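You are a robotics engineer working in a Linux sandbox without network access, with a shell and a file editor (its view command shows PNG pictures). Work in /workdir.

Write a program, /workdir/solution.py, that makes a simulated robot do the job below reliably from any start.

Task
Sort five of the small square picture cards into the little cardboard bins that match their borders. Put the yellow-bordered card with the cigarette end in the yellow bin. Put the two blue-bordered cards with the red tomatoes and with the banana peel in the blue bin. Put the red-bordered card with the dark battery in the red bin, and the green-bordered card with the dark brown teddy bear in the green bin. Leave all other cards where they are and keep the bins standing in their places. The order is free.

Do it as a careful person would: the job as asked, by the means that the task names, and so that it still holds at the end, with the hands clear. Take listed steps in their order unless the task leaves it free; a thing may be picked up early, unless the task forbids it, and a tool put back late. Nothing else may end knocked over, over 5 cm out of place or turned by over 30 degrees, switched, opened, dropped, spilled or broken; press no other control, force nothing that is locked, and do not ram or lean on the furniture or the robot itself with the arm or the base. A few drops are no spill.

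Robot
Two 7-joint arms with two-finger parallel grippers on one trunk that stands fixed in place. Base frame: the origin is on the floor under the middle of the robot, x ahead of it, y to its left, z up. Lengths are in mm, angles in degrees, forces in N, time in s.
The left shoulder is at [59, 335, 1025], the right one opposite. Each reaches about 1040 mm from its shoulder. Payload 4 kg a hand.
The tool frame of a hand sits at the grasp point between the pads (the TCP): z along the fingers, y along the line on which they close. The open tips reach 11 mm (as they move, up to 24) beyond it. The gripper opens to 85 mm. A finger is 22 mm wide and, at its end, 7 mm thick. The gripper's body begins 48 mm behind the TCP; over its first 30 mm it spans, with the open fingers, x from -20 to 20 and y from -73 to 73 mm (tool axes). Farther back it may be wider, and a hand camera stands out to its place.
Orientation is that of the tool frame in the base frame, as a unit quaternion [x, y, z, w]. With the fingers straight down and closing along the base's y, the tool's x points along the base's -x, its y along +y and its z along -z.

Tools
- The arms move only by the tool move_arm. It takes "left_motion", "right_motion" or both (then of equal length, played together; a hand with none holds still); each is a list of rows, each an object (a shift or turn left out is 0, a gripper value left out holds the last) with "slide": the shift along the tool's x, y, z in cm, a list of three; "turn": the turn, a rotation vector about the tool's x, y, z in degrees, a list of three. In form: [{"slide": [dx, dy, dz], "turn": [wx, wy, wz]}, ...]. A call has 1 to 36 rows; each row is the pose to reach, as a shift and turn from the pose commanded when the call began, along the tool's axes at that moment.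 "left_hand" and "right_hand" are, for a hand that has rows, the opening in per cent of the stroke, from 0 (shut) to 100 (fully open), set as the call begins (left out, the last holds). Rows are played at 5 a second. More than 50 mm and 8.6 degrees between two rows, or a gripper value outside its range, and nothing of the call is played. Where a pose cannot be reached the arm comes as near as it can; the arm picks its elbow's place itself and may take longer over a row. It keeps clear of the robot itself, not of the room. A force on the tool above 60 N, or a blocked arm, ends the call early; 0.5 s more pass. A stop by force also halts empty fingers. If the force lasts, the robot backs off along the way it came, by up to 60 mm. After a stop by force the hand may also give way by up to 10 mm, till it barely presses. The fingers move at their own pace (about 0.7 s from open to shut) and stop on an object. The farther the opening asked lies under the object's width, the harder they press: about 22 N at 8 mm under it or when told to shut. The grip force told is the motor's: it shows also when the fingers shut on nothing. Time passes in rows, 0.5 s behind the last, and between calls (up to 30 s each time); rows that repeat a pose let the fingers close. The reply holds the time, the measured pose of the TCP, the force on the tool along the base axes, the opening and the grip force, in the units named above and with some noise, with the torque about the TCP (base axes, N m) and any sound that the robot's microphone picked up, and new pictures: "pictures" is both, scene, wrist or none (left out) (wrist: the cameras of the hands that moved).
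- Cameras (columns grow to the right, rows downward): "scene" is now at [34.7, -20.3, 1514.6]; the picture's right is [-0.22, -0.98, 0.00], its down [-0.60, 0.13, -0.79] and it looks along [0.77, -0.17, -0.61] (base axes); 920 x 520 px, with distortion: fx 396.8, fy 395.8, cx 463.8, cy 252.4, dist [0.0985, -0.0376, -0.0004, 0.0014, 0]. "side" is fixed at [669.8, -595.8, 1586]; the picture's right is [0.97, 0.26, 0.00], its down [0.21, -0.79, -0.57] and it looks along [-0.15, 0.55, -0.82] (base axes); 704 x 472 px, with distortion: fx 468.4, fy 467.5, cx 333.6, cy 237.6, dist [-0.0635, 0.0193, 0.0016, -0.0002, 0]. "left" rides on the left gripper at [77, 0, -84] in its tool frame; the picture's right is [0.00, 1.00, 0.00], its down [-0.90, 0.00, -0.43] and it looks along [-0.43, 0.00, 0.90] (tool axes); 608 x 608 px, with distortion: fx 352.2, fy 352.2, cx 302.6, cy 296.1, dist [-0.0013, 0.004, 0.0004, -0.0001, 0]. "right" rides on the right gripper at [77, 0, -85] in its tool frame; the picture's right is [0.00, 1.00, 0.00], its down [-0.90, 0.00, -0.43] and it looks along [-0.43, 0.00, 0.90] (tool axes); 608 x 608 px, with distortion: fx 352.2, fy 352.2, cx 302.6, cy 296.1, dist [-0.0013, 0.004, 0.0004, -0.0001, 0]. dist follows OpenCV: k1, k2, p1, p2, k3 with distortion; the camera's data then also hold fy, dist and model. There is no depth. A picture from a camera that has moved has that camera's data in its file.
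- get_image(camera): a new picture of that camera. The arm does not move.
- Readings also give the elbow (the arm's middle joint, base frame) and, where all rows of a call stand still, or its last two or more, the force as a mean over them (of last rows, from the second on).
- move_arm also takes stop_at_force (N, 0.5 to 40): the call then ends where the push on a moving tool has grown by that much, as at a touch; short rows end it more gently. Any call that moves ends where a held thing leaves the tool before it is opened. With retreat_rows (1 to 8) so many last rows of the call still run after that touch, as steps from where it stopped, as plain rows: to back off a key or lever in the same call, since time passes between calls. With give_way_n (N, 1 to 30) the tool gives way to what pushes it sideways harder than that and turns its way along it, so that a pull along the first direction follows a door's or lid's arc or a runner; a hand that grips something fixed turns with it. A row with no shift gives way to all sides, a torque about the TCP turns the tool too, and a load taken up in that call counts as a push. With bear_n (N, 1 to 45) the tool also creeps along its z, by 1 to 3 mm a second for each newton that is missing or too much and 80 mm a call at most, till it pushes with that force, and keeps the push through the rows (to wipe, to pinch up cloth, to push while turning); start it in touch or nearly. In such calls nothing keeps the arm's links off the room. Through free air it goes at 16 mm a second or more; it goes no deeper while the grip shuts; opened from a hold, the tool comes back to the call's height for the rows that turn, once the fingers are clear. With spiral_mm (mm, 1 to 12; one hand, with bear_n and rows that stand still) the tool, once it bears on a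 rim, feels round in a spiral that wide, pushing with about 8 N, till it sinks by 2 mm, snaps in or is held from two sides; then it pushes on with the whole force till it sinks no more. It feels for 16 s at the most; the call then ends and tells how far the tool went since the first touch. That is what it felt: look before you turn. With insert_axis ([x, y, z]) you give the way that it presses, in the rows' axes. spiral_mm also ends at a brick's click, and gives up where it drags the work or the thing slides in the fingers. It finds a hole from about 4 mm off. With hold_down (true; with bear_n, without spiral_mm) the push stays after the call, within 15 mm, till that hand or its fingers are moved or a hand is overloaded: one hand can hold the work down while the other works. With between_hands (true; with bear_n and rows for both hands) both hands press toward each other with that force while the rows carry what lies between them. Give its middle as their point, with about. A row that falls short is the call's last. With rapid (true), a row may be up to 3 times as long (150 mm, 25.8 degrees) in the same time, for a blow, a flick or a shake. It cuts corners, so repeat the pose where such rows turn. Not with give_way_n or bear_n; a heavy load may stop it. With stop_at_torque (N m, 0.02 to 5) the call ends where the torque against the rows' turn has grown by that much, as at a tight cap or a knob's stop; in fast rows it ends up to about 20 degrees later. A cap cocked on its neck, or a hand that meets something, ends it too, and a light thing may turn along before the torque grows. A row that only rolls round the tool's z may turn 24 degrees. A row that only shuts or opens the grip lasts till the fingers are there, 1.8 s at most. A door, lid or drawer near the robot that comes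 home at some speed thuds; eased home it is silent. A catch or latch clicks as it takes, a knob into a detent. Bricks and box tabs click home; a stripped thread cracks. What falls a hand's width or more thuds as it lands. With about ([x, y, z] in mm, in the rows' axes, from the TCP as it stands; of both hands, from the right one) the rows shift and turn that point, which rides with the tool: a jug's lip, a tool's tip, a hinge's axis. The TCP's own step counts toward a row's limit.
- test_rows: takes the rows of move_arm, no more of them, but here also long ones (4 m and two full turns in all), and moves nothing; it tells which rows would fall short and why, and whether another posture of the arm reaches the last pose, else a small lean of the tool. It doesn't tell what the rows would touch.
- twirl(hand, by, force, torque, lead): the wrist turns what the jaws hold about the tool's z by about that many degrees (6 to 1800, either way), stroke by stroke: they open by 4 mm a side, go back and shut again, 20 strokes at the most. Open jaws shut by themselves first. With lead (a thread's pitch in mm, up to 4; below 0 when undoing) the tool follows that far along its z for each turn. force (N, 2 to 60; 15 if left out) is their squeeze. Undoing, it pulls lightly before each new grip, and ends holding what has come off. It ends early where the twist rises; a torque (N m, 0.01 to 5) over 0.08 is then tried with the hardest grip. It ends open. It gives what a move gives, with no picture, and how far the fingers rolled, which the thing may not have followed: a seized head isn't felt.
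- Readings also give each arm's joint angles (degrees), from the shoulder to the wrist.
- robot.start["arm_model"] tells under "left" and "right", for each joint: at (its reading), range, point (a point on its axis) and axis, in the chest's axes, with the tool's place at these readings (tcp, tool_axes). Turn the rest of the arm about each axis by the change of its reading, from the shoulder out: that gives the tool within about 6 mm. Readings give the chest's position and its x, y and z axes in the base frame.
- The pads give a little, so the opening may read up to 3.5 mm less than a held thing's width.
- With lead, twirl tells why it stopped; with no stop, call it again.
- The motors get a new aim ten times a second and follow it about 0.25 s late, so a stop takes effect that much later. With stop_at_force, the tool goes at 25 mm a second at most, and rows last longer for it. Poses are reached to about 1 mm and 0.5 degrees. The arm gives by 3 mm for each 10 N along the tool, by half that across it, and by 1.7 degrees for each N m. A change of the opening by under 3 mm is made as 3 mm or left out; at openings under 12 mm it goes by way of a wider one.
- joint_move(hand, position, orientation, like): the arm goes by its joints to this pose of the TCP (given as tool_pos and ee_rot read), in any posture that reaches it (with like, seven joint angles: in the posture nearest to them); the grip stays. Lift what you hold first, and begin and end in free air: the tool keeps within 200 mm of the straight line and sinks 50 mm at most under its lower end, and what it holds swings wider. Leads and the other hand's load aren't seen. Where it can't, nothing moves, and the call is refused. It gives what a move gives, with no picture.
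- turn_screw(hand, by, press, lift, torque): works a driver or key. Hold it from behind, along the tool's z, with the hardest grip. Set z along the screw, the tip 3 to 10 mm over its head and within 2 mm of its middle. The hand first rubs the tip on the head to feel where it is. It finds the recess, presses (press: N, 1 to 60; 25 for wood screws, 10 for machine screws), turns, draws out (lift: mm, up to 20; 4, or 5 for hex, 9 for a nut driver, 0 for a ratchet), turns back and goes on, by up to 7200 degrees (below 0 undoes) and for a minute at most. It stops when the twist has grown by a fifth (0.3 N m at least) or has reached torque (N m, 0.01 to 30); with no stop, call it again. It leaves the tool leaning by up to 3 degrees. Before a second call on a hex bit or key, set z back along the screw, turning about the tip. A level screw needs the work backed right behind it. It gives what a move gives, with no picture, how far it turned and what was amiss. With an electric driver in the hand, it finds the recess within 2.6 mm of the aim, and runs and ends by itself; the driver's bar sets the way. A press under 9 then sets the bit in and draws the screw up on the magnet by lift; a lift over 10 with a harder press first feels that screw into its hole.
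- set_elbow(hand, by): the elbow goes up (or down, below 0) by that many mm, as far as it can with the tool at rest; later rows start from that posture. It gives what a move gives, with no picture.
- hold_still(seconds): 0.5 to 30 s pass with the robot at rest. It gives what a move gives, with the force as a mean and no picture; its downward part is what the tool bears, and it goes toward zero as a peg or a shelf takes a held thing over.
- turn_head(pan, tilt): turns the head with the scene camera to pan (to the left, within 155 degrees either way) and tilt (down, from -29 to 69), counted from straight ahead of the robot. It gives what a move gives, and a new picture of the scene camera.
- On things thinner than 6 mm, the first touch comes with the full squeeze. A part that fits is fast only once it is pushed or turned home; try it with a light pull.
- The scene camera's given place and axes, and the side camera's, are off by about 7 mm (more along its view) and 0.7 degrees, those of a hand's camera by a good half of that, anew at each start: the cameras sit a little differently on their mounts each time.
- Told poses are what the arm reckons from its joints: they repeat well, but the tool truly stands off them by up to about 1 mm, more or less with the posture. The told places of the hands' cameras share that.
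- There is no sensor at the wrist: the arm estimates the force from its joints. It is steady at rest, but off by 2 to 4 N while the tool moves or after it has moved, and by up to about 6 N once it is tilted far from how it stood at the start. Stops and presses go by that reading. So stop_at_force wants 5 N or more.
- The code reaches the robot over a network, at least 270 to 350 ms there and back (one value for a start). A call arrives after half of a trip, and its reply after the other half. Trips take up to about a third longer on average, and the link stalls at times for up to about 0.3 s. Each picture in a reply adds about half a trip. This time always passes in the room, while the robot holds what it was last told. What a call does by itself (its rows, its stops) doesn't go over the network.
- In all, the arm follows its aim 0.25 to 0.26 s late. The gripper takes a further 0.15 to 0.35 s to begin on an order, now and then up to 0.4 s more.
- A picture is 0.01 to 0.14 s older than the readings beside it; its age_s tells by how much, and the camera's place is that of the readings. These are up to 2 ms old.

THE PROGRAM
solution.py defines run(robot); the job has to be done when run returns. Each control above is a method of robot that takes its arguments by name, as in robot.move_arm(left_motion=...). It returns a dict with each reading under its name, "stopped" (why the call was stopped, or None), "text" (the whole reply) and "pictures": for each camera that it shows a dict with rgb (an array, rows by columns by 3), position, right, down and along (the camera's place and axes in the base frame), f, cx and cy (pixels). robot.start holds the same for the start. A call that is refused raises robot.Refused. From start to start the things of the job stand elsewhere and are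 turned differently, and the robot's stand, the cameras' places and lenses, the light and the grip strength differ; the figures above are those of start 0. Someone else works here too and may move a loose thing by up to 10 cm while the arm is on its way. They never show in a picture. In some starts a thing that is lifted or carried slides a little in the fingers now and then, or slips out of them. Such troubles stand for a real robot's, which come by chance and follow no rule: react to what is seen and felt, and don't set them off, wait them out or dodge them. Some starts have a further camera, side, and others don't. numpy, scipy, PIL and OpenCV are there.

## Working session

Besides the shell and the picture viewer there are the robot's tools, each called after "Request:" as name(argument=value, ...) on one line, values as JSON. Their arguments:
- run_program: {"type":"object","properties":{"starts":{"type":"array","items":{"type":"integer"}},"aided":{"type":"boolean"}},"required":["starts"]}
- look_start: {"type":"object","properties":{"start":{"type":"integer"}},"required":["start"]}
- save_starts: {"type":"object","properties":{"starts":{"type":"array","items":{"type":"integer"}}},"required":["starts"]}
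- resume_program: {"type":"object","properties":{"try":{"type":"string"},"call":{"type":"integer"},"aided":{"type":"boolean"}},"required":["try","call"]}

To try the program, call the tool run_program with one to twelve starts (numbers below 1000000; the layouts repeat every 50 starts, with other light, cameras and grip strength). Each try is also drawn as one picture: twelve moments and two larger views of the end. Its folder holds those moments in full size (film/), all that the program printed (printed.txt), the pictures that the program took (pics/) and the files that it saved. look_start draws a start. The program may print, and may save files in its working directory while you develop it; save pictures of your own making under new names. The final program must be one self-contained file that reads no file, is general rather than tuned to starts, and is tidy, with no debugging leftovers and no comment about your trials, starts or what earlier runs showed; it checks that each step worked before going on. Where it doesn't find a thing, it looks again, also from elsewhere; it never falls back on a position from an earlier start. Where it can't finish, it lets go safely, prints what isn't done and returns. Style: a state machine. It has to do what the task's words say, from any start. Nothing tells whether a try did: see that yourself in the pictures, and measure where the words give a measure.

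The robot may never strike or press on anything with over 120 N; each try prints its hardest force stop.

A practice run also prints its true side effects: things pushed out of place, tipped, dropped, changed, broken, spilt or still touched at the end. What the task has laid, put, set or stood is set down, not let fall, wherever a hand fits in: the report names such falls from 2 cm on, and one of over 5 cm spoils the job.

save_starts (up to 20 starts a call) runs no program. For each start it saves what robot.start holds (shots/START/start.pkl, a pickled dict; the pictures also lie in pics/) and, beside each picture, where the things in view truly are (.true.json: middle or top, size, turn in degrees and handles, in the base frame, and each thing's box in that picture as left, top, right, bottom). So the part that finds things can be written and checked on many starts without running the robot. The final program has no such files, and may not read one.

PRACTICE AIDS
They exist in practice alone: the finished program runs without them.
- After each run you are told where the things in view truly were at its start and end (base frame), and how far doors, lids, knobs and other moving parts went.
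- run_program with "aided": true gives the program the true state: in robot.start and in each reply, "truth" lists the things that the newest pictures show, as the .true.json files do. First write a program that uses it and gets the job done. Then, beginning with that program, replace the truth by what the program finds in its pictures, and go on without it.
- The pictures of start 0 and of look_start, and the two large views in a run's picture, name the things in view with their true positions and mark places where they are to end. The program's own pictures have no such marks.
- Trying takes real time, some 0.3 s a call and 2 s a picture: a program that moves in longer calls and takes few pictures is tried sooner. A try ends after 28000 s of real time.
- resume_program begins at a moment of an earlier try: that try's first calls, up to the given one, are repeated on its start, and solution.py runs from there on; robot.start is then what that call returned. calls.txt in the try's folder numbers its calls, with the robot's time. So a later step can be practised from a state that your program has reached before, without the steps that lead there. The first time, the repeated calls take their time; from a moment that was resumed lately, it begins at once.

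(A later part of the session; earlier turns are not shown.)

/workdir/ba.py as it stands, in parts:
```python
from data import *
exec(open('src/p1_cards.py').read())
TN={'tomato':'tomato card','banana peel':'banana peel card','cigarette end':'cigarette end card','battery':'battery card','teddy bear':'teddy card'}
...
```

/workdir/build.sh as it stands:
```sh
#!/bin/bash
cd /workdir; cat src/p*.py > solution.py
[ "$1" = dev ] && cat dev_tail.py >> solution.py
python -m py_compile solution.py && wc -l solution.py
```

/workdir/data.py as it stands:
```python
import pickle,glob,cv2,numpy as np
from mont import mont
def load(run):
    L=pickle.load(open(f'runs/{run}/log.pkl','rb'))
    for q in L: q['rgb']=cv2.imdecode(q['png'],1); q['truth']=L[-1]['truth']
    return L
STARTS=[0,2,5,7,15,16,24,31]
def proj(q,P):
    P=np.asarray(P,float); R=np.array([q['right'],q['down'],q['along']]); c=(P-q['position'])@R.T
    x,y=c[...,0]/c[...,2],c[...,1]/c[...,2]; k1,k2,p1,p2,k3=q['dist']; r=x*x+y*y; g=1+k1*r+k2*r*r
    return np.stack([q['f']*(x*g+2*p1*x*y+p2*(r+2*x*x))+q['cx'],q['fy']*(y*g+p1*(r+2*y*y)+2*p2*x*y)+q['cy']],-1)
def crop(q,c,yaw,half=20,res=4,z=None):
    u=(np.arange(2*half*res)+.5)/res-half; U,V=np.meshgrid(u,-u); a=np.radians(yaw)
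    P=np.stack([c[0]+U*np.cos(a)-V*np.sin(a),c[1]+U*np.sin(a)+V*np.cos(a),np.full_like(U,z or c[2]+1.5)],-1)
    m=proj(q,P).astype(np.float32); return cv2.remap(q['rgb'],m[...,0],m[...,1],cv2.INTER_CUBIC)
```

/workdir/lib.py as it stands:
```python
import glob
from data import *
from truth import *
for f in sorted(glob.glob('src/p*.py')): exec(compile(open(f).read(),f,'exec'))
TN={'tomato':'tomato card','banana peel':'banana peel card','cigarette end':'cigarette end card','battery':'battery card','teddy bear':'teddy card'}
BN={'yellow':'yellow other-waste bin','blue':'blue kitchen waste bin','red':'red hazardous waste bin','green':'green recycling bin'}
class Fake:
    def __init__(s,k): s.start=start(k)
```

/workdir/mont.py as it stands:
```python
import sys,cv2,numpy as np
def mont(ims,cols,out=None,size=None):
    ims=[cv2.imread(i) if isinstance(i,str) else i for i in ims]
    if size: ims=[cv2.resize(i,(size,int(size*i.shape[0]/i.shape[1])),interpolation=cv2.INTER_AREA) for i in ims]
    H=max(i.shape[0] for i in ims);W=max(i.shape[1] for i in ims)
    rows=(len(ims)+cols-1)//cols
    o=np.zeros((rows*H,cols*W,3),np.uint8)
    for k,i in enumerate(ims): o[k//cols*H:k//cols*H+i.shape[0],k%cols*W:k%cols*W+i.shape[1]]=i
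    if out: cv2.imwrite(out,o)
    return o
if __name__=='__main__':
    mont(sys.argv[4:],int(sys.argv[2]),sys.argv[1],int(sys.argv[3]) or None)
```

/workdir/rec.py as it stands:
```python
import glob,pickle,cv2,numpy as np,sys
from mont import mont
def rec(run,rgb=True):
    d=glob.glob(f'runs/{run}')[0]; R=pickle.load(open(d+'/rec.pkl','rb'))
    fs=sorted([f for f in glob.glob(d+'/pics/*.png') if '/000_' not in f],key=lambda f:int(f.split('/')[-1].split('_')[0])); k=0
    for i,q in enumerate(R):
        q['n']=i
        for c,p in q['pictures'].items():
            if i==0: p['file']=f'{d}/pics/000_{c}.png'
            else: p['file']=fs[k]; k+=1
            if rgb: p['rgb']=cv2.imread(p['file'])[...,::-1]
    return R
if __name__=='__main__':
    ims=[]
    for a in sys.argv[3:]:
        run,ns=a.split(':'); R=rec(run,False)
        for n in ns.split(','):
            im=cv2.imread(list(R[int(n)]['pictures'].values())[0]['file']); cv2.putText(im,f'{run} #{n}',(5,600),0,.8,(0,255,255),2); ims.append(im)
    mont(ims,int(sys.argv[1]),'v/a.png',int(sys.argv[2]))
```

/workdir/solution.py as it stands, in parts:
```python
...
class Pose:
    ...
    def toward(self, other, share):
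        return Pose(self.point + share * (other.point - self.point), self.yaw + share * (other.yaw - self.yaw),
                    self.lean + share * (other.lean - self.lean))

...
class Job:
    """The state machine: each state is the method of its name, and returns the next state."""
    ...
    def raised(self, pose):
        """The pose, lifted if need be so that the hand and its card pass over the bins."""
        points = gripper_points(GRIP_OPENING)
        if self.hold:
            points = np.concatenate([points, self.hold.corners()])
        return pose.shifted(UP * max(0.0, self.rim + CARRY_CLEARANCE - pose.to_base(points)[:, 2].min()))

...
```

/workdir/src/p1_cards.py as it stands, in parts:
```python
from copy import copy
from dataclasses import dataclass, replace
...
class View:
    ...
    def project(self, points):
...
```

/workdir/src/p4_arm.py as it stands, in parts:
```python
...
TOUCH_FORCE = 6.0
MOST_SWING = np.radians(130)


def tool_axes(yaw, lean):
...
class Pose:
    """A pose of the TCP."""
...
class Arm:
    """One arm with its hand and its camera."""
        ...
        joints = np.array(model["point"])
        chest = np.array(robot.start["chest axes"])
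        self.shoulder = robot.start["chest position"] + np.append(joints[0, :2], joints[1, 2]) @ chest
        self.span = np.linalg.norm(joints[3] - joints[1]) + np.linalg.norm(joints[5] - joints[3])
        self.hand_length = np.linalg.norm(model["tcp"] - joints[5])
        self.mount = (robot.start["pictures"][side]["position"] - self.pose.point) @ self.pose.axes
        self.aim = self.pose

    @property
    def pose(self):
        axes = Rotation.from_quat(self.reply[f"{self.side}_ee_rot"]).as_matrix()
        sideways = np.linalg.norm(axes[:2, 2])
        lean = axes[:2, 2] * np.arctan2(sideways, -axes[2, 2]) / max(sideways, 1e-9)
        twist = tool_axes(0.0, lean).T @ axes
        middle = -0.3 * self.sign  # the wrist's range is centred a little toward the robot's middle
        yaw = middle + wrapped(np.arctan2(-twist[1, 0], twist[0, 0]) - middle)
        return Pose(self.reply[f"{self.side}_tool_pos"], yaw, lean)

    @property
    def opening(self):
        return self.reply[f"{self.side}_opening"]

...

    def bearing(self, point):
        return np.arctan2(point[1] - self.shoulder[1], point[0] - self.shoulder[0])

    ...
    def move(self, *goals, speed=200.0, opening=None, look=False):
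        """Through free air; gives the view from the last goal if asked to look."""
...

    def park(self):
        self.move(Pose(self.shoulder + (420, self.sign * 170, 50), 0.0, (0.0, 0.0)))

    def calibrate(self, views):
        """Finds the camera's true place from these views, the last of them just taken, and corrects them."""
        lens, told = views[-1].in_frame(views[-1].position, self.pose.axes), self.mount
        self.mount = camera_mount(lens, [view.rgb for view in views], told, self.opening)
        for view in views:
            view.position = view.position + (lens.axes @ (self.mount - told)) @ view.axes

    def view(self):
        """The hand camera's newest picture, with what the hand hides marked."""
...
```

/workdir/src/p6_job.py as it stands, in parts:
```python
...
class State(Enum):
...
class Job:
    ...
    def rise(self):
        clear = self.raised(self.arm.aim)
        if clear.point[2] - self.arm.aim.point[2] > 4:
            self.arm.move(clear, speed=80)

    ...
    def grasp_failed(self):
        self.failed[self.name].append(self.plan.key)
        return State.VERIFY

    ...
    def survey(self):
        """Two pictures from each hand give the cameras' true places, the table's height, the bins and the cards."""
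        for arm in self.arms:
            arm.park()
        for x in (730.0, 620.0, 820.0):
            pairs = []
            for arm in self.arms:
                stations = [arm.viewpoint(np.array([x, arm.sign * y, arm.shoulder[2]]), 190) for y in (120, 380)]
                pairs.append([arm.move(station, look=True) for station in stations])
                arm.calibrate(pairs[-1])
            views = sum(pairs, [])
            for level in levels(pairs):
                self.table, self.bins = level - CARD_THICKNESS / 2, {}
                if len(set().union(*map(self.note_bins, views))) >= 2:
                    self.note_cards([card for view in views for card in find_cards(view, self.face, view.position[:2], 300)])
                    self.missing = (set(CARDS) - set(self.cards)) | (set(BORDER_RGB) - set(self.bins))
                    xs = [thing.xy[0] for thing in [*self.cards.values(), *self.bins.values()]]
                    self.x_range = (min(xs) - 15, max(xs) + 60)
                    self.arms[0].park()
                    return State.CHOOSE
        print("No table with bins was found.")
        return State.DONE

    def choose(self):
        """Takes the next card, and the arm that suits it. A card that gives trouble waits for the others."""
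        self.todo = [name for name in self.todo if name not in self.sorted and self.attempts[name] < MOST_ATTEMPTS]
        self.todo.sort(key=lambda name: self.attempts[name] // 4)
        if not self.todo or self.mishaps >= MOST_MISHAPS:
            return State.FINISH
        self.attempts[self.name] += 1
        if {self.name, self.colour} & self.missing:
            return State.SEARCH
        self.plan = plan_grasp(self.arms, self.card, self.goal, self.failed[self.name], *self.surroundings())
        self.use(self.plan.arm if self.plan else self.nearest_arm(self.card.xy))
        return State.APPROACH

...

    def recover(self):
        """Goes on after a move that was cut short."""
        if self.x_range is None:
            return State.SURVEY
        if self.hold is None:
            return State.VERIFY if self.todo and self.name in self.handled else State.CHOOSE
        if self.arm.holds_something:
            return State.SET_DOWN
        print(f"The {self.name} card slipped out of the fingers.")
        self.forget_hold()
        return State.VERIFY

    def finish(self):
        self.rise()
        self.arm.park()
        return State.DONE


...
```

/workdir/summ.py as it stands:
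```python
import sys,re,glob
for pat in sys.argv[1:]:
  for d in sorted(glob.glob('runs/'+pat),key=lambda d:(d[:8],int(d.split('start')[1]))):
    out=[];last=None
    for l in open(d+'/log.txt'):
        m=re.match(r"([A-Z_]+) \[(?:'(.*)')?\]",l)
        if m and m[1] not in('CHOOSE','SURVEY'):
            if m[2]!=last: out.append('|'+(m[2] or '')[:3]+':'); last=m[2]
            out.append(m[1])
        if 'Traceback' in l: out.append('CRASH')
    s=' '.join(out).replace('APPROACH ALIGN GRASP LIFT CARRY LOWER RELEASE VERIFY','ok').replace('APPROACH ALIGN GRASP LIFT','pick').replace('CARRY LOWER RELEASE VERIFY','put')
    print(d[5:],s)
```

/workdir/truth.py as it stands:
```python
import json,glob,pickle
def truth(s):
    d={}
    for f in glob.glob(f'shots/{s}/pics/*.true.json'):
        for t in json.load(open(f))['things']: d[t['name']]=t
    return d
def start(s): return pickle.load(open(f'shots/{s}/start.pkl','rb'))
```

```bash
cd /workdir && python - <<'E'
p='src/p4_arm.py'; s=open(p).read()
s=s.replace("MOST_SWING = np.radians(130)\n","MOST_SWING = np.radians(130)\nEASY_POSTURE = [0, 20, 0, 78, 0, 82, 0]\n")
s=s.replace("""    def park(self):
        self.move(Pose(self.shoulder + (420, self.sign * 170, 50), 0.0, (0.0, 0.0)))
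""",'''    def park(self):
        """Goes out of the way, into a posture that leaves each joint room both ways."""
        pose = Pose(self.shoulder + (420, self.sign * 170, 50), 0.0, (0.0, 0.0))
        if self.twisted and self.pose.point[2] > pose.point[2] - 170:
            self.reply = self.robot.joint_move(hand=self.side, position=pose.point.tolist(), like=EASY_POSTURE,
                                               orientation=Rotation.from_matrix(pose.axes).as_quat().tolist())
            self.aim = self.pose
        self.move(pose)
''')
s=s.replace("""    def bearing(self, point):""",'''    @property
    def twisted(self):
        """Whether a joint that turns the arm about its own length is far from its middle."""
        return np.abs(self.reply[f"{self.side}_joint angles"][0:5:2]).max() > 85

    def bearing(self, point):''')
open(p,'w').write(s)
E
python - <<'E'
from truth import *
import numpy as np
P=np.array([start(k)[s+'_tool_pos'] for k in range(40) for s in('left','right')]);P[:,1]=abs(P[:,1]);print(P.min(0),P.max(0))
J=np.array([start(k)[s+'_joint angles'] for k in range(40) for s in('left','right')]);J=J[J[:,1]>0];print(J.min(0),J.max(0))
print(np.array([start(k)['chest position'] for k in range(40)]).min(0),np.array([start(k)['chest position'] for k in range(40)]).max(0))
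E
```

```text
[ 371.6   76.3 1021.1] [ 530.   374.2 1130.8]
[ -44.2    5.8  -91.2   69.8  -27.3   75.9 -154.6] [ 40.4  42.1  67.6  89.1  40.6  95.6 162.3]
[-2.0000e-01 -2.0000e-01  1.0246e+03] [2.000e-01 3.000e-01 1.025e+03]
```

```bash
cd /workdir && python - <<'E'
p='src/p4_arm.py'; s=open(p).read()
a=s.index('    def park(self):'); b=s.index('    def calibrate')
s=s[:a]+'''    def park(self):
        self.move(self.parking)

    def unwind(self):
        """Parks by the joints where it can, in a posture that leaves each of them room both ways."""
        with suppress(self.robot.Refused):
            self.reply = self.robot.joint_move(hand=self.side, position=self.parking.point.tolist(), like=EASY_POSTURE,
                                               orientation=Rotation.from_matrix(self.parking.axes).as_quat().tolist())
            self.aim = self.pose
        self.park()

'''+s[b:]
a=s.index('    @property\n    def twisted'); b=s.index('    def bearing')
s=s[:a]+s[b:]
s=s.replace("""        self.aim = self.pose

    @property
    def pose""","""        self.parking = Pose(self.shoulder + (420, self.sign * 170, 50), 0.0, (0.0, 0.0))
        self.aim = self.pose

    @property
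    def pose""")
open(p,'w').write(s)
p='src/p1_cards.py'; s=open(p).read()
s=s.replace("from copy import copy","from contextlib import suppress\nfrom copy import copy")
open(p,'w').write(s)
p='src/p6_job.py'; s=open(p).read()
s=s.replace("""        for arm in self.arms:
            arm.park()
        for x in""","""        for arm in self.arms:
            arm.unwind()
        for x in""")
a=s.index('    def recover'); b=s.index('    def finish')
s=s[:a]+'''    def recover(self):
        """Goes on after a move that was cut short."""
        if self.x_range is None:
            return State.SURVEY
        if self.hold and self.arm.holds_something:
            return State.SET_DOWN
        if self.hold:
            print(f"The {self.name} card slipped out of the fingers.")
            return State.RELEASE
        self.rise()
        self.arm.park()
        self.arm.unwind()
        return self.grasp_failed() if isinstance(self.plan, Grasp) else State.CHOOSE

'''+s[b:]
s=s.replace('''        self.todo = [name for name in self.todo if name not in self.sorted and''','''        self.plan = None
        self.todo = [name for name in self.todo if name not in self.sorted and''')
open(p,'w').write(s)
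from truth import *
print([(k,s,start(k)[s+'_joint angles']) for k in range(40) for s in('left','right') if start(k)[s+'_joint angles'][6]<0 or abs(start(k)[s+'_joint angles'][2])>80])
E
./build.sh dev
```

```text
[(4, 'left', [-37.2, 34.9, -83.9, 79.0, 34.8, 95.6, 138.6]), (16, 'right', [-44.2, 26.7, -91.2, 88.8, 26.7, 91.6, 133.6]), (19, 'left', [132.8, -41.0, 84.9, 91.1, 41.0, 92.4, 132.5]), (26, 'left', [-39.0, 24.4, -86.0, 82.8, 24.5, 94.9, 135.7]), (27, 'right', [-41.2, 34.0, -83.5, 83.8, 33.8, 91.5, 140.0]), (28, 'right', [40.4, 29.4, 67.6, 87.7, -27.3, 81.1, -151.3]), (35, 'right', [-43.0, 30.5, -80.5, 83.1, 30.1, 91.1, 144.6]), (37, 'left', [26.0, 28.6, 51.3, 81.4, -22.2, 80.6, -154.6])]
1328 solution.py
```

Request:
run_program(starts=[19,29,27,28,30,31,32,33], aided=true)

```text
start 19: the program ran to its end; ended at 282 s after 77 calls; force stops 0; side effects: none; picture: runs/013_start19/film.png
truly, at the start (base frame, mm): cigarette end card middle [654.0, 188.0, 761.0], turned 122.0 degrees; yellow other-waste bin middle [835.0, -63.0, 785.0], turned 69.0 degrees; tomato card middle [707.0, 469.0, 761.0], turned 41.0 degrees; blue kitchen waste bin middle [891.0, 321.0, 785.0], turned -126.0 degrees; battery card middle [743.0, 117.0, 761.0], turned -68.0 degrees; red hazardous waste bin middle [694.0, -13.0, 785.0], turned 170.0 degrees; teddy card middle [704.0, -234.0, 761.0], turned -135.0 degrees; green recycling bin middle [839.0, -206.0, 785.0], turned -112.0 degrees; banana peel card middle [797.0, 203.0, 761.0], turned -124.0 degrees
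truly, at the end (base frame, mm): cigarette end card middle [834.0, -64.0, 763.0], turned 149.0 degrees; yellow other-waste bin middle [835.0, -63.0, 785.0], turned 69.0 degrees; tomato card middle [885.0, 323.0, 763.0], turned 46.0 degrees; blue kitchen waste bin middle [887.0, 324.0, 785.0], turned -126.0 degrees; battery card middle [696.0, -13.0, 763.0], turned -109.0 degrees; red hazardous waste bin middle [694.0, -13.0, 785.0], turned 170.0 degrees; teddy card middle [835.0, -206.0, 763.0], turned -120.0 degrees; green recycling bin middle [839.0, -206.0, 785.0], turned -112.0 degrees; banana peel card middle [885.0, 323.0, 766.0], turned -45.0 degrees
calls 75 t 281.7

start 29: the program ran to its end; ended at 252 s after 72 calls; force stops 0; side effects: none; picture: runs/013_start29/film.png
truly, at the start (base frame, mm): cigarette end card middle [729.0, -229.0, 761.0], turned -85.0 degrees; yellow other-waste bin middle [681.0, -146.0, 785.0], turned 14.0 degrees; tomato card middle [758.0, 155.0, 761.0], turned 125.0 degrees; blue kitchen waste bin middle [865.0, 85.0, 785.0], turned 175.0 degrees; battery card middle [673.0, 40.0, 761.0], turned -99.0 degrees; red hazardous waste bin middle [824.0, -153.0, 785.0], turned -95.0 degrees; teddy card middle [719.0, -462.0, 761.0], turned -168.0 degrees; green recycling bin middle [822.0, -436.0, 785.0], turned 128.0 degrees; banana peel card middle [787.0, 70.0, 761.0], turned -78.0 degrees
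truly, at the end (base frame, mm): cigarette end card middle [679.0, -147.0, 763.0], turned -167.0 degrees; yellow other-waste bin middle [681.0, -146.0, 785.0], turned 13.0 degrees; tomato card middle [866.0, 90.0, 763.0], turned 173.0 degrees; blue kitchen waste bin middle [865.0, 85.0, 785.0], turned 175.0 degrees; battery card middle [823.0, -153.0, 763.0], turned -6.0 degrees; red hazardous waste bin middle [824.0, -153.0, 785.0], turned -95.0 degrees; teddy card middle [820.0, -435.0, 763.0], turned 129.0 degrees; green recycling bin middle [822.0, -436.0, 785.0], turned 128.0 degrees; banana peel card middle [865.0, 91.0, 766.0], turned -96.0 degrees
calls 70 t 251.5

start 27: the program ran to its end; ended at 271 s after 79 calls; force stops 0; side effects: none; picture: runs/013_start27/film.png
truly, at the start (base frame, mm): cigarette end card middle [658.0, -85.0, 761.0], turned -141.0 degrees; yellow other-waste bin middle [730.0, 5.0, 785.0], turned 103.0 degrees; tomato card middle [701.0, 154.0, 761.0], turned 143.0 degrees; blue kitchen waste bin middle [619.0, 44.0, 785.0], turned -165.0 degrees; battery card middle [629.0, -184.0, 761.0], turned -77.0 degrees; red hazardous waste bin middle [774.0, -110.0, 785.0], turned -137.0 degrees; teddy card middle [597.0, -97.0, 761.0], turned 11.0 degrees; green recycling bin middle [631.0, -298.0, 785.0], turned -123.0 degrees; banana peel card middle [716.0, 263.0, 761.0], turned -17.0 degrees
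truly, at the end (base frame, mm): cigarette end card middle [733.0, 7.0, 763.0], turned -166.0 degrees; yellow other-waste bin middle [730.0, 5.0, 785.0], turned 103.0 degrees; tomato card middle [618.0, 44.0, 763.0], turned 104.0 degrees; blue kitchen waste bin middle [619.0, 44.0, 785.0], turned -165.0 degrees; battery card middle [772.0, -109.0, 763.0], turned -47.0 degrees; red hazardous waste bin middle [774.0, -110.0, 785.0], turned -137.0 degrees; teddy card middle [629.0, -301.0, 763.0], turned 50.0 degrees; green recycling bin middle [631.0, -298.0, 785.0], turned -123.0 degrees; banana peel card middle [618.0, 46.0, 766.0], turned 7.0 degrees
calls 77 t 270.9

start 28: the program ran to its end; ended at 264 s after 77 calls; force stops 0; side effects: none; picture: runs/013_start28/film.png
truly, at the start (base frame, mm): cigarette end card middle [606.0, -169.0, 761.0], turned -23.0 degrees; yellow other-waste bin middle [689.0, -81.0, 785.0], turned -92.0 degrees; tomato card middle [785.0, 224.0, 761.0], turned -52.0 degrees; blue kitchen waste bin middle [772.0, 66.0, 785.0], turned -18.0 degrees; battery card middle [854.0, -244.0, 761.0], turned -58.0 degrees; red hazardous waste bin middle [836.0, -79.0, 785.0], turned 33.0 degrees; teddy card middle [712.0, -490.0, 761.0], turned -124.0 degrees; green recycling bin middle [813.0, -359.0, 785.0], turned -30.0 degrees; banana peel card middle [677.0, 39.0, 761.0], turned 134.0 degrees
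truly, at the end (base frame, mm): cigarette end card middle [687.0, -81.0, 763.0], turned 80.0 degrees; yellow other-waste bin middle [689.0, -81.0, 785.0], turned -92.0 degrees; tomato card middle [766.0, 59.0, 763.0], turned -17.0 degrees; blue kitchen waste bin middle [772.0, 66.0, 785.0], turned -18.0 degrees; battery card middle [834.0, -83.0, 763.0], turned -56.0 degrees; red hazardous waste bin middle [836.0, -79.0, 785.0], turned 33.0 degrees; teddy card middle [812.0, -358.0, 763.0], turned -119.0 degrees; green recycling bin middle [813.0, -359.0, 785.0], turned -30.0 degrees; banana peel card middle [770.0, 66.0, 766.0], turned 163.0 degrees
calls 75 t 263.6

start 30: the program ran to its end; ended at 259 s after 72 calls; force stops 0; side effects: none; picture: runs/013_start30/film.png
truly, at the start (base frame, mm): cigarette end card middle [888.0, -51.0, 761.0], turned 16.0 degrees; yellow other-waste bin middle [823.0, -161.0, 785.0], turned 66.0 degrees; tomato card middle [867.0, 293.0, 761.0], turned 63.0 degrees; blue kitchen waste bin middle [856.0, 126.0, 785.0], turned -108.0 degrees; battery card middle [689.0, -39.0, 761.0], turned -127.0 degrees; red hazardous waste bin middle [689.0, -187.0, 785.0], turned -177.0 degrees; teddy card middle [785.0, -278.0, 761.0], turned 117.0 degrees; green recycling bin middle [706.0, -303.0, 785.0], turned 78.0 degrees; banana peel card middle [645.0, 254.0, 761.0], turned -64.0 degrees
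truly, at the end (base frame, mm): cigarette end card middle [827.0, -171.0, 763.0], turned 58.0 degrees; yellow other-waste bin middle [823.0, -161.0, 785.0], turned 66.0 degrees; tomato card middle [858.0, 123.0, 763.0], turned 147.0 degrees; blue kitchen waste bin middle [856.0, 126.0, 785.0], turned -108.0 degrees; battery card middle [690.0, -187.0, 763.0], turned -177.0 degrees; red hazardous waste bin middle [689.0, -187.0, 785.0], turned -177.0 degrees; teddy card middle [709.0, -305.0, 763.0], turned 168.0 degrees; green recycling bin middle [706.0, -303.0, 785.0], turned 78.0 degrees; banana peel card middle [859.0, 121.0, 766.0], turned -26.0 degrees
calls 70 t 258.6

start 31: the program ran to its end; ended at 252 s after 72 calls; force stops 0; side effects: none; picture: runs/013_start31/film.png
truly, at the start (base frame, mm): cigarette end card middle [617.0, -20.0, 761.0], turned 1.0 degrees; yellow other-waste bin middle [684.0, 48.0, 785.0], turned 3.0 degrees; tomato card middle [640.0, 269.0, 761.0], turned 95.0 degrees; blue kitchen waste bin middle [709.0, 277.0, 785.0], turned -88.0 degrees; battery card middle [740.0, 106.0, 761.0], turned 16.0 degrees; red hazardous waste bin middle [812.0, 12.0, 785.0], turned 51.0 degrees; teddy card middle [785.0, -109.0, 761.0], turned -109.0 degrees; green recycling bin middle [623.0, -278.0, 785.0], turned -97.0 degrees; banana peel card middle [605.0, 79.0, 761.0], turned -94.0 degrees
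truly, at the end (base frame, mm): cigarette end card middle [681.0, 41.0, 763.0], turned 3.0 degrees; yellow other-waste bin middle [684.0, 48.0, 785.0], turned 3.0 degrees; tomato card middle [704.0, 283.0, 763.0], turned 1.0 degrees; blue kitchen waste bin middle [709.0, 277.0, 785.0], turned -88.0 degrees; battery card middle [815.0, 2.0, 763.0], turned 43.0 degrees; red hazardous waste bin middle [812.0, 12.0, 785.0], turned 51.0 degrees; teddy card middle [621.0, -279.0, 763.0], turned -15.0 degrees; green recycling bin middle [623.0, -278.0, 785.0], turned -97.0 degrees; banana peel card middle [704.0, 280.0, 766.0], turned -179.0 degrees
calls 70 t 251.5

start 32: the program ran to its end; ended at 257 s after 72 calls; force stops 0; side effects: none; picture: runs/013_start32/film.png
truly, at the start (base frame, mm): cigarette end card middle [735.0, 261.0, 761.0], turned 18.0 degrees; yellow other-waste bin middle [847.0, 104.0, 785.0], turned -96.0 degrees; tomato card middle [842.0, 414.0, 761.0], turned -27.0 degrees; blue kitchen waste bin middle [699.0, 360.0, 785.0], turned -148.0 degrees; battery card middle [748.0, 25.0, 761.0], turned -40.0 degrees; red hazardous waste bin middle [778.0, -92.0, 785.0], turned 139.0 degrees; teddy card middle [749.0, -308.0, 761.0], turned -90.0 degrees; green recycling bin middle [758.0, -232.0, 785.0], turned 161.0 degrees; banana peel card middle [786.0, 341.0, 761.0], turned 13.0 degrees
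truly, at the end (base frame, mm): cigarette end card middle [847.0, 107.0, 763.0], turned -80.0 degrees; yellow other-waste bin middle [847.0, 104.0, 785.0], turned -96.0 degrees; tomato card middle [698.0, 359.0, 763.0], turned 32.0 degrees; blue kitchen waste bin middle [699.0, 360.0, 785.0], turned -148.0 degrees; battery card middle [778.0, -90.0, 763.0], turned -123.0 degrees; red hazardous waste bin middle [778.0, -92.0, 785.0], turned 139.0 degrees; teddy card middle [758.0, -232.0, 763.0], turned -11.0 degrees; green recycling bin middle [758.0, -232.0, 785.0], turned 161.0 degrees; banana peel card middle [697.0, 359.0, 766.0], turned 33.0 degrees
calls 70 t 256.8

start 33: the program ran to its end; ended at 245 s after 72 calls; force stops 0; side effects: none; picture: runs/013_start33/film.png
truly, at the start (base frame, mm): cigarette end card middle [691.0, 184.0, 761.0], turned 164.0 degrees; yellow other-waste bin middle [794.0, 111.0, 785.0], turned -89.0 degrees; tomato card middle [558.0, 219.0, 761.0], turned 14.0 degrees; blue kitchen waste bin middle [675.0, 361.0, 785.0], turned -144.0 degrees; battery card middle [657.0, -196.0, 761.0], turned -135.0 degrees; red hazardous waste bin middle [624.0, 74.0, 785.0], turned 51.0 degrees; teddy card middle [703.0, -44.0, 761.0], turned 142.0 degrees; green recycling bin middle [783.0, -380.0, 785.0], turned 129.0 degrees; banana peel card middle [687.0, -1.0, 761.0], turned 159.0 degrees
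truly, at the end (base frame, mm): cigarette end card middle [791.0, 112.0, 763.0], turned 99.0 degrees; yellow other-waste bin middle [794.0, 111.0, 785.0], turned -89.0 degrees; tomato card middle [674.0, 361.0, 763.0], turned 28.0 degrees; blue kitchen waste bin middle [675.0, 361.0, 785.0], turned -144.0 degrees; battery card middle [621.0, 72.0, 763.0], turned -129.0 degrees; red hazardous waste bin middle [624.0, 74.0, 785.0], turned 51.0 degrees; teddy card middle [781.0, -378.0, 763.0], turned 39.0 degrees; green recycling bin middle [783.0, -380.0, 785.0], turned 129.0 degrees; banana peel card middle [674.0, 361.0, 766.0], turned -145.0 degrees
calls 70 t 244.9
```

```bash
cd /workdir; python summ.py '013_*' | cut -c1-200; grep -B9 -A3 "TRUTH blue" runs/013_start19/log.txt | cut -c1-200; grep -c "TRUTH.*bin" runs/01[123]_*/log.txt | grep -v ":0"
```

```text
013_start19 |cig: APPROACH ALIGN VERIFY ok |tom: ok |ban: ok |bat: ok |ted: ok |: FINISH
013_start27 |cig: ok |tom: APPROACH ALIGN VERIFY ok |ban: ok |bat: ok |ted: ok |: FINISH
013_start28 |cig: ok |tom: ok |ban: ok |bat: APPROACH ALIGN VERIFY ok |ted: ok |: FINISH
013_start29 |cig: ok |tom: ok |ban: ok |bat: ok |ted: ok |: FINISH
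013_start30 |cig: ok |tom: ok |ban: ok |bat: ok |ted: ok |: FINISH
013_start31 |cig: ok |tom: ok |ban: ok |bat: ok |ted: ok |: FINISH
013_start32 |cig: ok |tom: ok |ban: ok |bat: ok |ted: ok |: FINISH
013_start33 |cig: ok |tom: ok |ban: ok |bat: ok |ted: ok |: FINISH
LOWER ['tomato']
      TRUTH tomato card [858.0, 280.0, 828.0] -> [890.0, 321.0, 829.0] 45.0 9
   #33 t141.0 l n4 [886.8, 321.8, 854.5] yaw 46 lean [20.1, 8.3] err [-0.3, -0.1, -0.8] 0.2 op 30.0 20.1 F 2.6 PIC 
     hold [-7.4, 0.0, 23.0] 16.0 -> ([-7.0, 0.0, 23.1], 16.0) 0
     rim [0.67 0.91]
      TRUTH tomato card [890.0, 321.0, 829.0] -> [889.0, 320.0, 777.0] 45.0 9
   #34 t144.8 l n12 [886.8, 321.8, 801.9] yaw 46 lean [19.3, 8.3] err [-0.2, -0.8, -0.3] 0.3 op 30.0 20.0 F 1.8  
RELEASE ['tomato']
      TRUTH tomato card [889.0, 320.0, 777.0] -> [886.0, 322.0, 763.0] 45.0 0
      TRUTH blue kitchen waste bin [891.0, 321.0, 785.0] -> [888.0, 323.0, 785.0] -126.0 0
   #35 t147.1 l n5 [886.7, 321.4, 801.7] yaw 46 lean [19.4, 8.3] err [-0.2, -0.2, -0.4] 0.1 op 35.2 0.0 F 1.9  
VERIFY ['tomato']
   #36 t149.6 l n5 [886.6, 321.3, 854.5] yaw 46 lean [20.1, 8.2] err [0.2, 0.1, -0.5] 0.4 op 35.2 0.0 F 1.6  
runs/013_start19/log.txt:1
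```

```bash
cd /workdir && cat > exp_drop.py <<'E'

import collections
DR=collections.Counter(); _lower=Job.lower; RNG=np.random.default_rng(SEED)
def lower(self):
    if DR[self.name]>=3: return _lower(self)
    DR[self.name]+=1; arm=self.arm
    end=self.raised(self.release_pose); arm.move(arm.aim.toward(end,RNG.uniform(0.12,0.55)),speed=120)
    return State.RELEASE
Job.lower=lower
E
cat > drops.py <<'E'
import sys,glob,pickle,numpy as np
TN={'tomato':'tomato card','banana peel':'banana peel card','cigarette end':'cigarette end card','battery':'battery card','teddy bear':'teddy card'}
for pat in sys.argv[1:]:
  for d in sorted(glob.glob('runs/'+pat)):
    R=pickle.load(open(d+'/rec.pkl','rb')); out=[]
    for i,q in enumerate(R[:-3]):
        if i and q['state'][0]=='RELEASE' and q[q['args']['side']+'_tool_pos'][2]>825:
            j=next(k for k in range(i+1,len(R)) if R[k]['pictures']); t=R[j]['TR'][TN[q['state'][1]]]; u=R[i-1]['TR'][TN[q['state'][1]]]
            out.append(f"{q['state'][1][:3]}#{j}:z{t['centre'][2]-760:.0f},t{t['tilt']},d{np.linalg.norm(np.subtract(t['centre'],u['centre'])[:2]):.0f}")
    print(d[5:],' '.join(out))
E
./build.sh && echo "SEED=1" >> solution.py && cat exp_drop.py dev_tail.py >> solution.py
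```

```text
1277 solution.py
```

Request:
run_program(starts=[34,35,36,37,38], aided=true)

```text
start 34: the program ran to its end; ended at 605 s after 182 calls; force stops 0; side effects: none; picture: runs/014_start34/film.png
truly, at the start (base frame, mm): cigarette end card middle [654.0, -89.0, 761.0], turned 147.0 degrees; yellow other-waste bin middle [796.0, 128.0, 785.0], turned 9.0 degrees; tomato card middle [859.0, 286.0, 761.0], turned 94.0 degrees; blue kitchen waste bin middle [802.0, 436.0, 785.0], turned 141.0 degrees; battery card middle [675.0, -7.0, 761.0], turned 19.0 degrees; red hazardous waste bin middle [793.0, -244.0, 785.0], turned -91.0 degrees; teddy card middle [625.0, -424.0, 761.0], turned 175.0 degrees; green recycling bin middle [834.0, -419.0, 785.0], turned 175.0 degrees; banana peel card middle [847.0, 7.0, 761.0], turned 34.0 degrees
truly, at the end (base frame, mm): cigarette end card middle [756.0, 114.0, 761.0], turned 4.0 degrees; yellow other-waste bin middle [796.0, 128.0, 785.0], turned 9.0 degrees; tomato card middle [804.0, 451.0, 763.0], turned 56.0 degrees; blue kitchen waste bin middle [802.0, 436.0, 785.0], turned 141.0 degrees; battery card middle [790.0, -292.0, 761.0], turned -92.0 degrees; red hazardous waste bin middle [793.0, -244.0, 785.0], turned -91.0 degrees; teddy card middle [830.0, -415.0, 763.0], turned 1.0 degrees; green recycling bin middle [831.0, -418.0, 785.0], turned 176.0 degrees; banana peel card middle [803.0, 439.0, 766.0], turned 51.0 degrees
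Not done: the cigarette end card was not seen in the yellow bin.
Not done: the battery card was not seen in the red bin.
calls 180 t 604.9

start 35: the program ran to its end; ended at 806 s after 225 calls; force stops 0; side effects: card battery on the floor; picture: runs/014_start35/film.png
truly, at the start (base frame, mm): cigarette end card middle [687.0, -51.0, 761.0], turned -80.0 degrees; yellow other-waste bin middle [761.0, 30.0, 785.0], turned 27.0 degrees; tomato card middle [663.0, 100.0, 761.0], turned 119.0 degrees; blue kitchen waste bin middle [761.0, 225.0, 785.0], turned -66.0 degrees; battery card middle [635.0, -250.0, 761.0], turned -56.0 degrees; red hazardous waste bin middle [606.0, -112.0, 785.0], turned -175.0 degrees; teddy card middle [804.0, -366.0, 761.0], turned 93.0 degrees; green recycling bin middle [822.0, -285.0, 785.0], turned -75.0 degrees; banana peel card middle [748.0, -105.0, 761.0], turned -146.0 degrees
truly, at the end (base frame, mm): cigarette end card middle [725.0, 1.0, 761.0], turned -69.0 degrees; yellow other-waste bin middle [761.0, 30.0, 785.0], turned 27.0 degrees; tomato card middle [768.0, 228.0, 763.0], turned -63.0 degrees; blue kitchen waste bin middle [761.0, 225.0, 785.0], turned -66.0 degrees; battery card middle [681.0, 157.0, 15.0], turned 60.0 degrees; red hazardous waste bin middle [606.0, -112.0, 785.0], turned -175.0 degrees; teddy card middle [819.0, -283.0, 763.0], turned -75.0 degrees; green recycling bin middle [822.0, -285.0, 785.0], turned -75.0 degrees; banana peel card middle [736.0, 270.0, 761.0], turned -172.0 degrees
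Not done: the cigarette end card was not seen in the yellow bin.
Not done: the battery card was not seen in the red bin.
calls 223 t 805.4

start 36: the program ran to its end; ended at 545 s after 160 calls; force stops 0; side effects: card cigarette end on the floor; card teddy on the floor; card cigarette end was dropped, not set down; card teddy was dropped, not set down; picture: runs/014_start36/film.png
truly, at the start (base frame, mm): cigarette end card middle [664.0, -9.0, 761.0], turned 143.0 degrees; yellow other-waste bin middle [604.0, 110.0, 785.0], turned -178.0 degrees; tomato card middle [627.0, 246.0, 761.0], turned 81.0 degrees; blue kitchen waste bin middle [750.0, 270.0, 785.0], turned -67.0 degrees; battery card middle [858.0, -246.0, 761.0], turned -21.0 degrees; red hazardous waste bin middle [747.0, -283.0, 785.0], turned -49.0 degrees; teddy card middle [637.0, -144.0, 761.0], turned -30.0 degrees; green recycling bin middle [622.0, -263.0, 785.0], turned 143.0 degrees; banana peel card middle [637.0, 198.0, 761.0], turned 91.0 degrees
truly, at the end (base frame, mm): cigarette end card middle [472.0, 119.0, 1.0], turned -160.0 degrees; yellow other-waste bin middle [604.0, 110.0, 785.0], turned -178.0 degrees; tomato card middle [767.0, 249.0, 763.0], turned 113.0 degrees; blue kitchen waste bin middle [763.0, 248.0, 785.0], turned -67.0 degrees; battery card middle [754.0, -285.0, 763.0], turned 142.0 degrees; red hazardous waste bin middle [747.0, -283.0, 785.0], turned -49.0 degrees; teddy card middle [525.0, -147.0, 1.0], turned 150.0 degrees; green recycling bin middle [622.0, -263.0, 785.0], turned 143.0 degrees; banana peel card middle [730.0, 280.0, 761.0], turned 107.0 degrees
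Not done: the cigarette end card was not seen in the yellow bin.
Not done: the teddy bear card was not seen in the green bin.
calls 158 t 545.1

start 37: the program ran to its end; ended at 747 s after 228 calls; force stops 0; side effects: none; picture: runs/014_start37/film.png
truly, at the start (base frame, mm): cigarette end card middle [800.0, 225.0, 761.0], turned 160.0 degrees; yellow other-waste bin middle [812.0, 358.0, 785.0], turned 176.0 degrees; tomato card middle [680.0, 479.0, 761.0], turned 89.0 degrees; blue kitchen waste bin middle [716.0, 333.0, 785.0], turned 26.0 degrees; battery card middle [591.0, -123.0, 761.0], turned 96.0 degrees; red hazardous waste bin middle [679.0, 24.0, 785.0], turned -105.0 degrees; teddy card middle [611.0, -404.0, 761.0], turned -150.0 degrees; green recycling bin middle [712.0, -116.0, 785.0], turned -98.0 degrees; banana peel card middle [678.0, 108.0, 761.0], turned 37.0 degrees
truly, at the end (base frame, mm): cigarette end card middle [771.0, 374.0, 761.0], turned 177.0 degrees; yellow other-waste bin middle [813.0, 358.0, 785.0], turned 176.0 degrees; tomato card middle [740.0, 339.0, 763.0], turned 107.0 degrees; blue kitchen waste bin middle [734.0, 345.0, 785.0], turned 25.0 degrees; battery card middle [679.0, 25.0, 763.0], turned 158.0 degrees; red hazardous waste bin middle [679.0, 24.0, 785.0], turned -105.0 degrees; teddy card middle [686.0, -147.0, 775.0], turned 59.0 degrees; green recycling bin middle [712.0, -114.0, 785.0], turned -97.0 degrees; banana peel card middle [736.0, 330.0, 766.0], turned -164.0 degrees
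CARRY was cut short: stopped in row 6 (left hand): the held thing left the tool; the commanded pose is now the measured one
The cigarette end card slipped out of the fingers.
CARRY was cut short: stopped in row 6 (right hand): the held thing left the tool; the commanded pose is now the measured one
The battery card slipped out of the fingers.
Not done: the cigarette end card was not seen in the yellow bin.
Not done: the teddy bear card was not seen in the green bin.
calls 226 t 747.2

start 38: the program ran to its end; ended at 626 s after 184 calls; force stops 0; side effects: none; picture: runs/014_start38/film.png
truly, at the start (base frame, mm): cigarette end card middle [617.0, -106.0, 761.0], turned 52.0 degrees; yellow other-waste bin middle [718.0, 275.0, 785.0], turned 136.0 degrees; tomato card middle [579.0, 89.0, 761.0], turned 147.0 degrees; blue kitchen waste bin middle [784.0, 440.0, 785.0], turned -89.0 degrees; battery card middle [626.0, -205.0, 761.0], turned -55.0 degrees; red hazardous waste bin middle [765.0, 4.0, 785.0], turned -101.0 degrees; teddy card middle [765.0, -297.0, 761.0], turned 110.0 degrees; green recycling bin middle [718.0, -169.0, 785.0], turned 29.0 degrees; banana peel card middle [578.0, 311.0, 761.0], turned -107.0 degrees
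truly, at the end (base frame, mm): cigarette end card middle [687.0, 313.0, 761.0], turned 51.0 degrees; yellow other-waste bin middle [718.0, 275.0, 785.0], turned 136.0 degrees; tomato card middle [789.0, 447.0, 763.0], turned -95.0 degrees; blue kitchen waste bin middle [784.0, 440.0, 785.0], turned -89.0 degrees; battery card middle [764.0, 4.0, 763.0], turned -101.0 degrees; red hazardous waste bin middle [765.0, 4.0, 785.0], turned -101.0 degrees; teddy card middle [713.0, -170.0, 763.0], turned 113.0 degrees; green recycling bin middle [718.0, -169.0, 785.0], turned 29.0 degrees; banana peel card middle [765.0, 375.0, 761.0], turned -31.0 degrees
Not done: the cigarette end card was not seen in the yellow bin.
calls 182 t 625.9
```

```bash
cd /workdir && python drops.py '014_*'; python summ.py '014_*' | sed 's/APPROACH/AP/g; s/VERIFY/V/g; s/SEARCH/S/g'
```

```text
014_start34 cig#23:z1,t180,d6 tom#55:z3,t0,d19 ban#65:z1,t0,d28 ban#75:z1,t180,d30 ban#85:z1,t0,d26 bat#108:z1,t180,d16 ted#136:z51,t0,d0
014_start35 cig#17:z1,t180,d9 tom#61:z3,t180,d25 ban#71:z1,t0,d25 ban#81:z1,t180,d24 bat#92:z-745,t90,d292 ted#126:z1,t0,d32 ted#136:z1,t180,d26 ted#153:z1,t0,d14
014_start36 cig#18:z-759,t180,d97 tom#52:z51,t0,d1 ban#74:z1,t0,d16 bat#85:z3,t180,d33 ted#95:z-759,t0,d113
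014_start37 cig#17:z1,t0,d0 cig#34:z1,t180,d16 tom#51:z51,t0,d1 ban#67:z1,t0,d3 ban#77:z6,t180,d21 bat#87:z1,t0,d0 bat#97:z1,t180,d36 bat#108:z1,t0,d30 bat#118:z1,t180,d35 ted#129:z1,t180,d7 ted#139:z15,t90,d22 cig#189:z1,t0,d12
014_start38 cig#18:z1,t180,d32 cig#28:z1,t0,d23 tom#56:z1,t0,d1 tom#66:z3,t180,d31 ban#81:z1,t180,d34 bat#92:z1,t180,d12 bat#102:z1,t0,d39 bat#119:z1,t180,d8 ted#129:z1,t180,d14 ted#139:z1,t180,d30 ted#149:z1,t0,d13
014_start34 |cig: AP ALIGN V ok S |tom: ok |ban: ok ok ok ok |bat: ok S |ted: ok DRAG V |bat: S |cig: S |: FINISH
014_start35 |cig: ok S |tom: AP ALIGN V ok |ban: ok ok |bat: ok S |ted: ok ok AP DRAG V ok AP DRAG V ok |bat: S |cig: S |: FINISH
014_start36 |cig: ok S |tom: ok DRAG V DRAG V |ban: ok |bat: ok |ted: ok S S |cig: S |: FINISH
014_start37 |cig: pick CARRY RECOVER RELEASE V AP DRAG V ok AP DRAG V |tom: ok DRAG V |ban: ok ok |bat: pick CARRY RECOVER RELEASE V ok ok ok |ted: ok ok S |bat: ok |cig: AP DRAG V ok S |ted: S |: FINISH
014_start38 |cig: ok ok S |tom: ok ok |ban: AP ALIGN V ok |bat: ok ok AP DRAG V ok |ted: ok ok ok AP V S ok |bat: ok |cig: AP V AP AP |: FINISH
```

```bash
cd /workdir && cat > crop.py <<'E'
from lib import *
from rec import rec
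import sys
def getview(R,n):
    class F: start=R[0]
    q=R[n]; a=Arm(F,q['args']['side']); a.reply=q; a.mount=q['args']['mount']
    for p in q['pictures'].values(): p['rgb']=cv2.imread(p['file'])[...,::-1]
    return a.view(),q
if __name__=='__main__':
  ims=[]
  for arg in sys.argv[3:]:
    run,ns=arg.split(':'); R=rec(run,False)
    for n in map(int,ns.split(',')):
        v,q=getview(R,n); c=v.project(np.array(q['TR'][TN[q['state'][1]]]['centre']))
        im=cv2.resize(cv2.getRectSubPix(v.rgb[...,::-1].astype(np.uint8),(190,190),tuple(map(float,c))),(380,380),interpolation=cv2.INTER_CUBIC)
        cv2.putText(im,f'{run[9:]} #{n}',(5,372),0,.7,(0,0,0),2); ims.append(im)
  mont(ims,int(sys.argv[1]),'v/a.png',int(sys.argv[2]))
E
python crop.py 5 330 014_start34:23,108 014_start35:17,81 014_start36:74,52 014_start37:139,189 014_start38:28,81
for a in 34:23 34:108 35:17 35:81 36:74 37:189 38:28 38:81; do echo $a $(grep -A9 "#${a#*:} " runs/014_start${a%:*}/log.txt | grep -E "cards|backs" | cut -c1-130); done
```

```text
34:23 cards [('ban', 0.98, [-1.6, 1.5]), ('bat', 0.97, [-1.5, 1.9])] cards [] backs [] backs [(0.82, [754.1, 115.7], 4, [-1.9, 1.7])]
34:108 cards [('tom', 0.64, [150.4, -801.0])] cards [] backs [] backs [(0.84, [791.2, -291.6], 88, [1.2, 0.4])]
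35:17 cards [('tom', 0.99, [0.4, -0.9]), ('ban', 0.98, [-0.5, -1.3])] cards [] backs [] backs [(0.83, [724.5, -0.3], 18, [-0.5, -1.3])]
35:81 cards [] cards [] backs [(0.86, [767.5, 227.0], 28, [31.5, -43.0])]
36:74 cards [('ban', 0.79, [1.4, 1.6])] cards [] backs [(0.81, [768.9, 249.7], 28, [38.9, -30.3])]
37:189 cards [('cig', 0.81, [-0.4, 1.5])] cards [] backs [] backs [(0.77, [735.5, 329.5], 16, [-35.5, -44.5])]
38:28 cards [('ban', 0.98, [-0.7, 0.4]), ('cig', 0.82, [-0.8, 0.7])] cards [] backs [] backs []
38:81 cards [] cards [] backs [(0.89, [788.6, 447.7], 88, [23.6, 72.7])]
```

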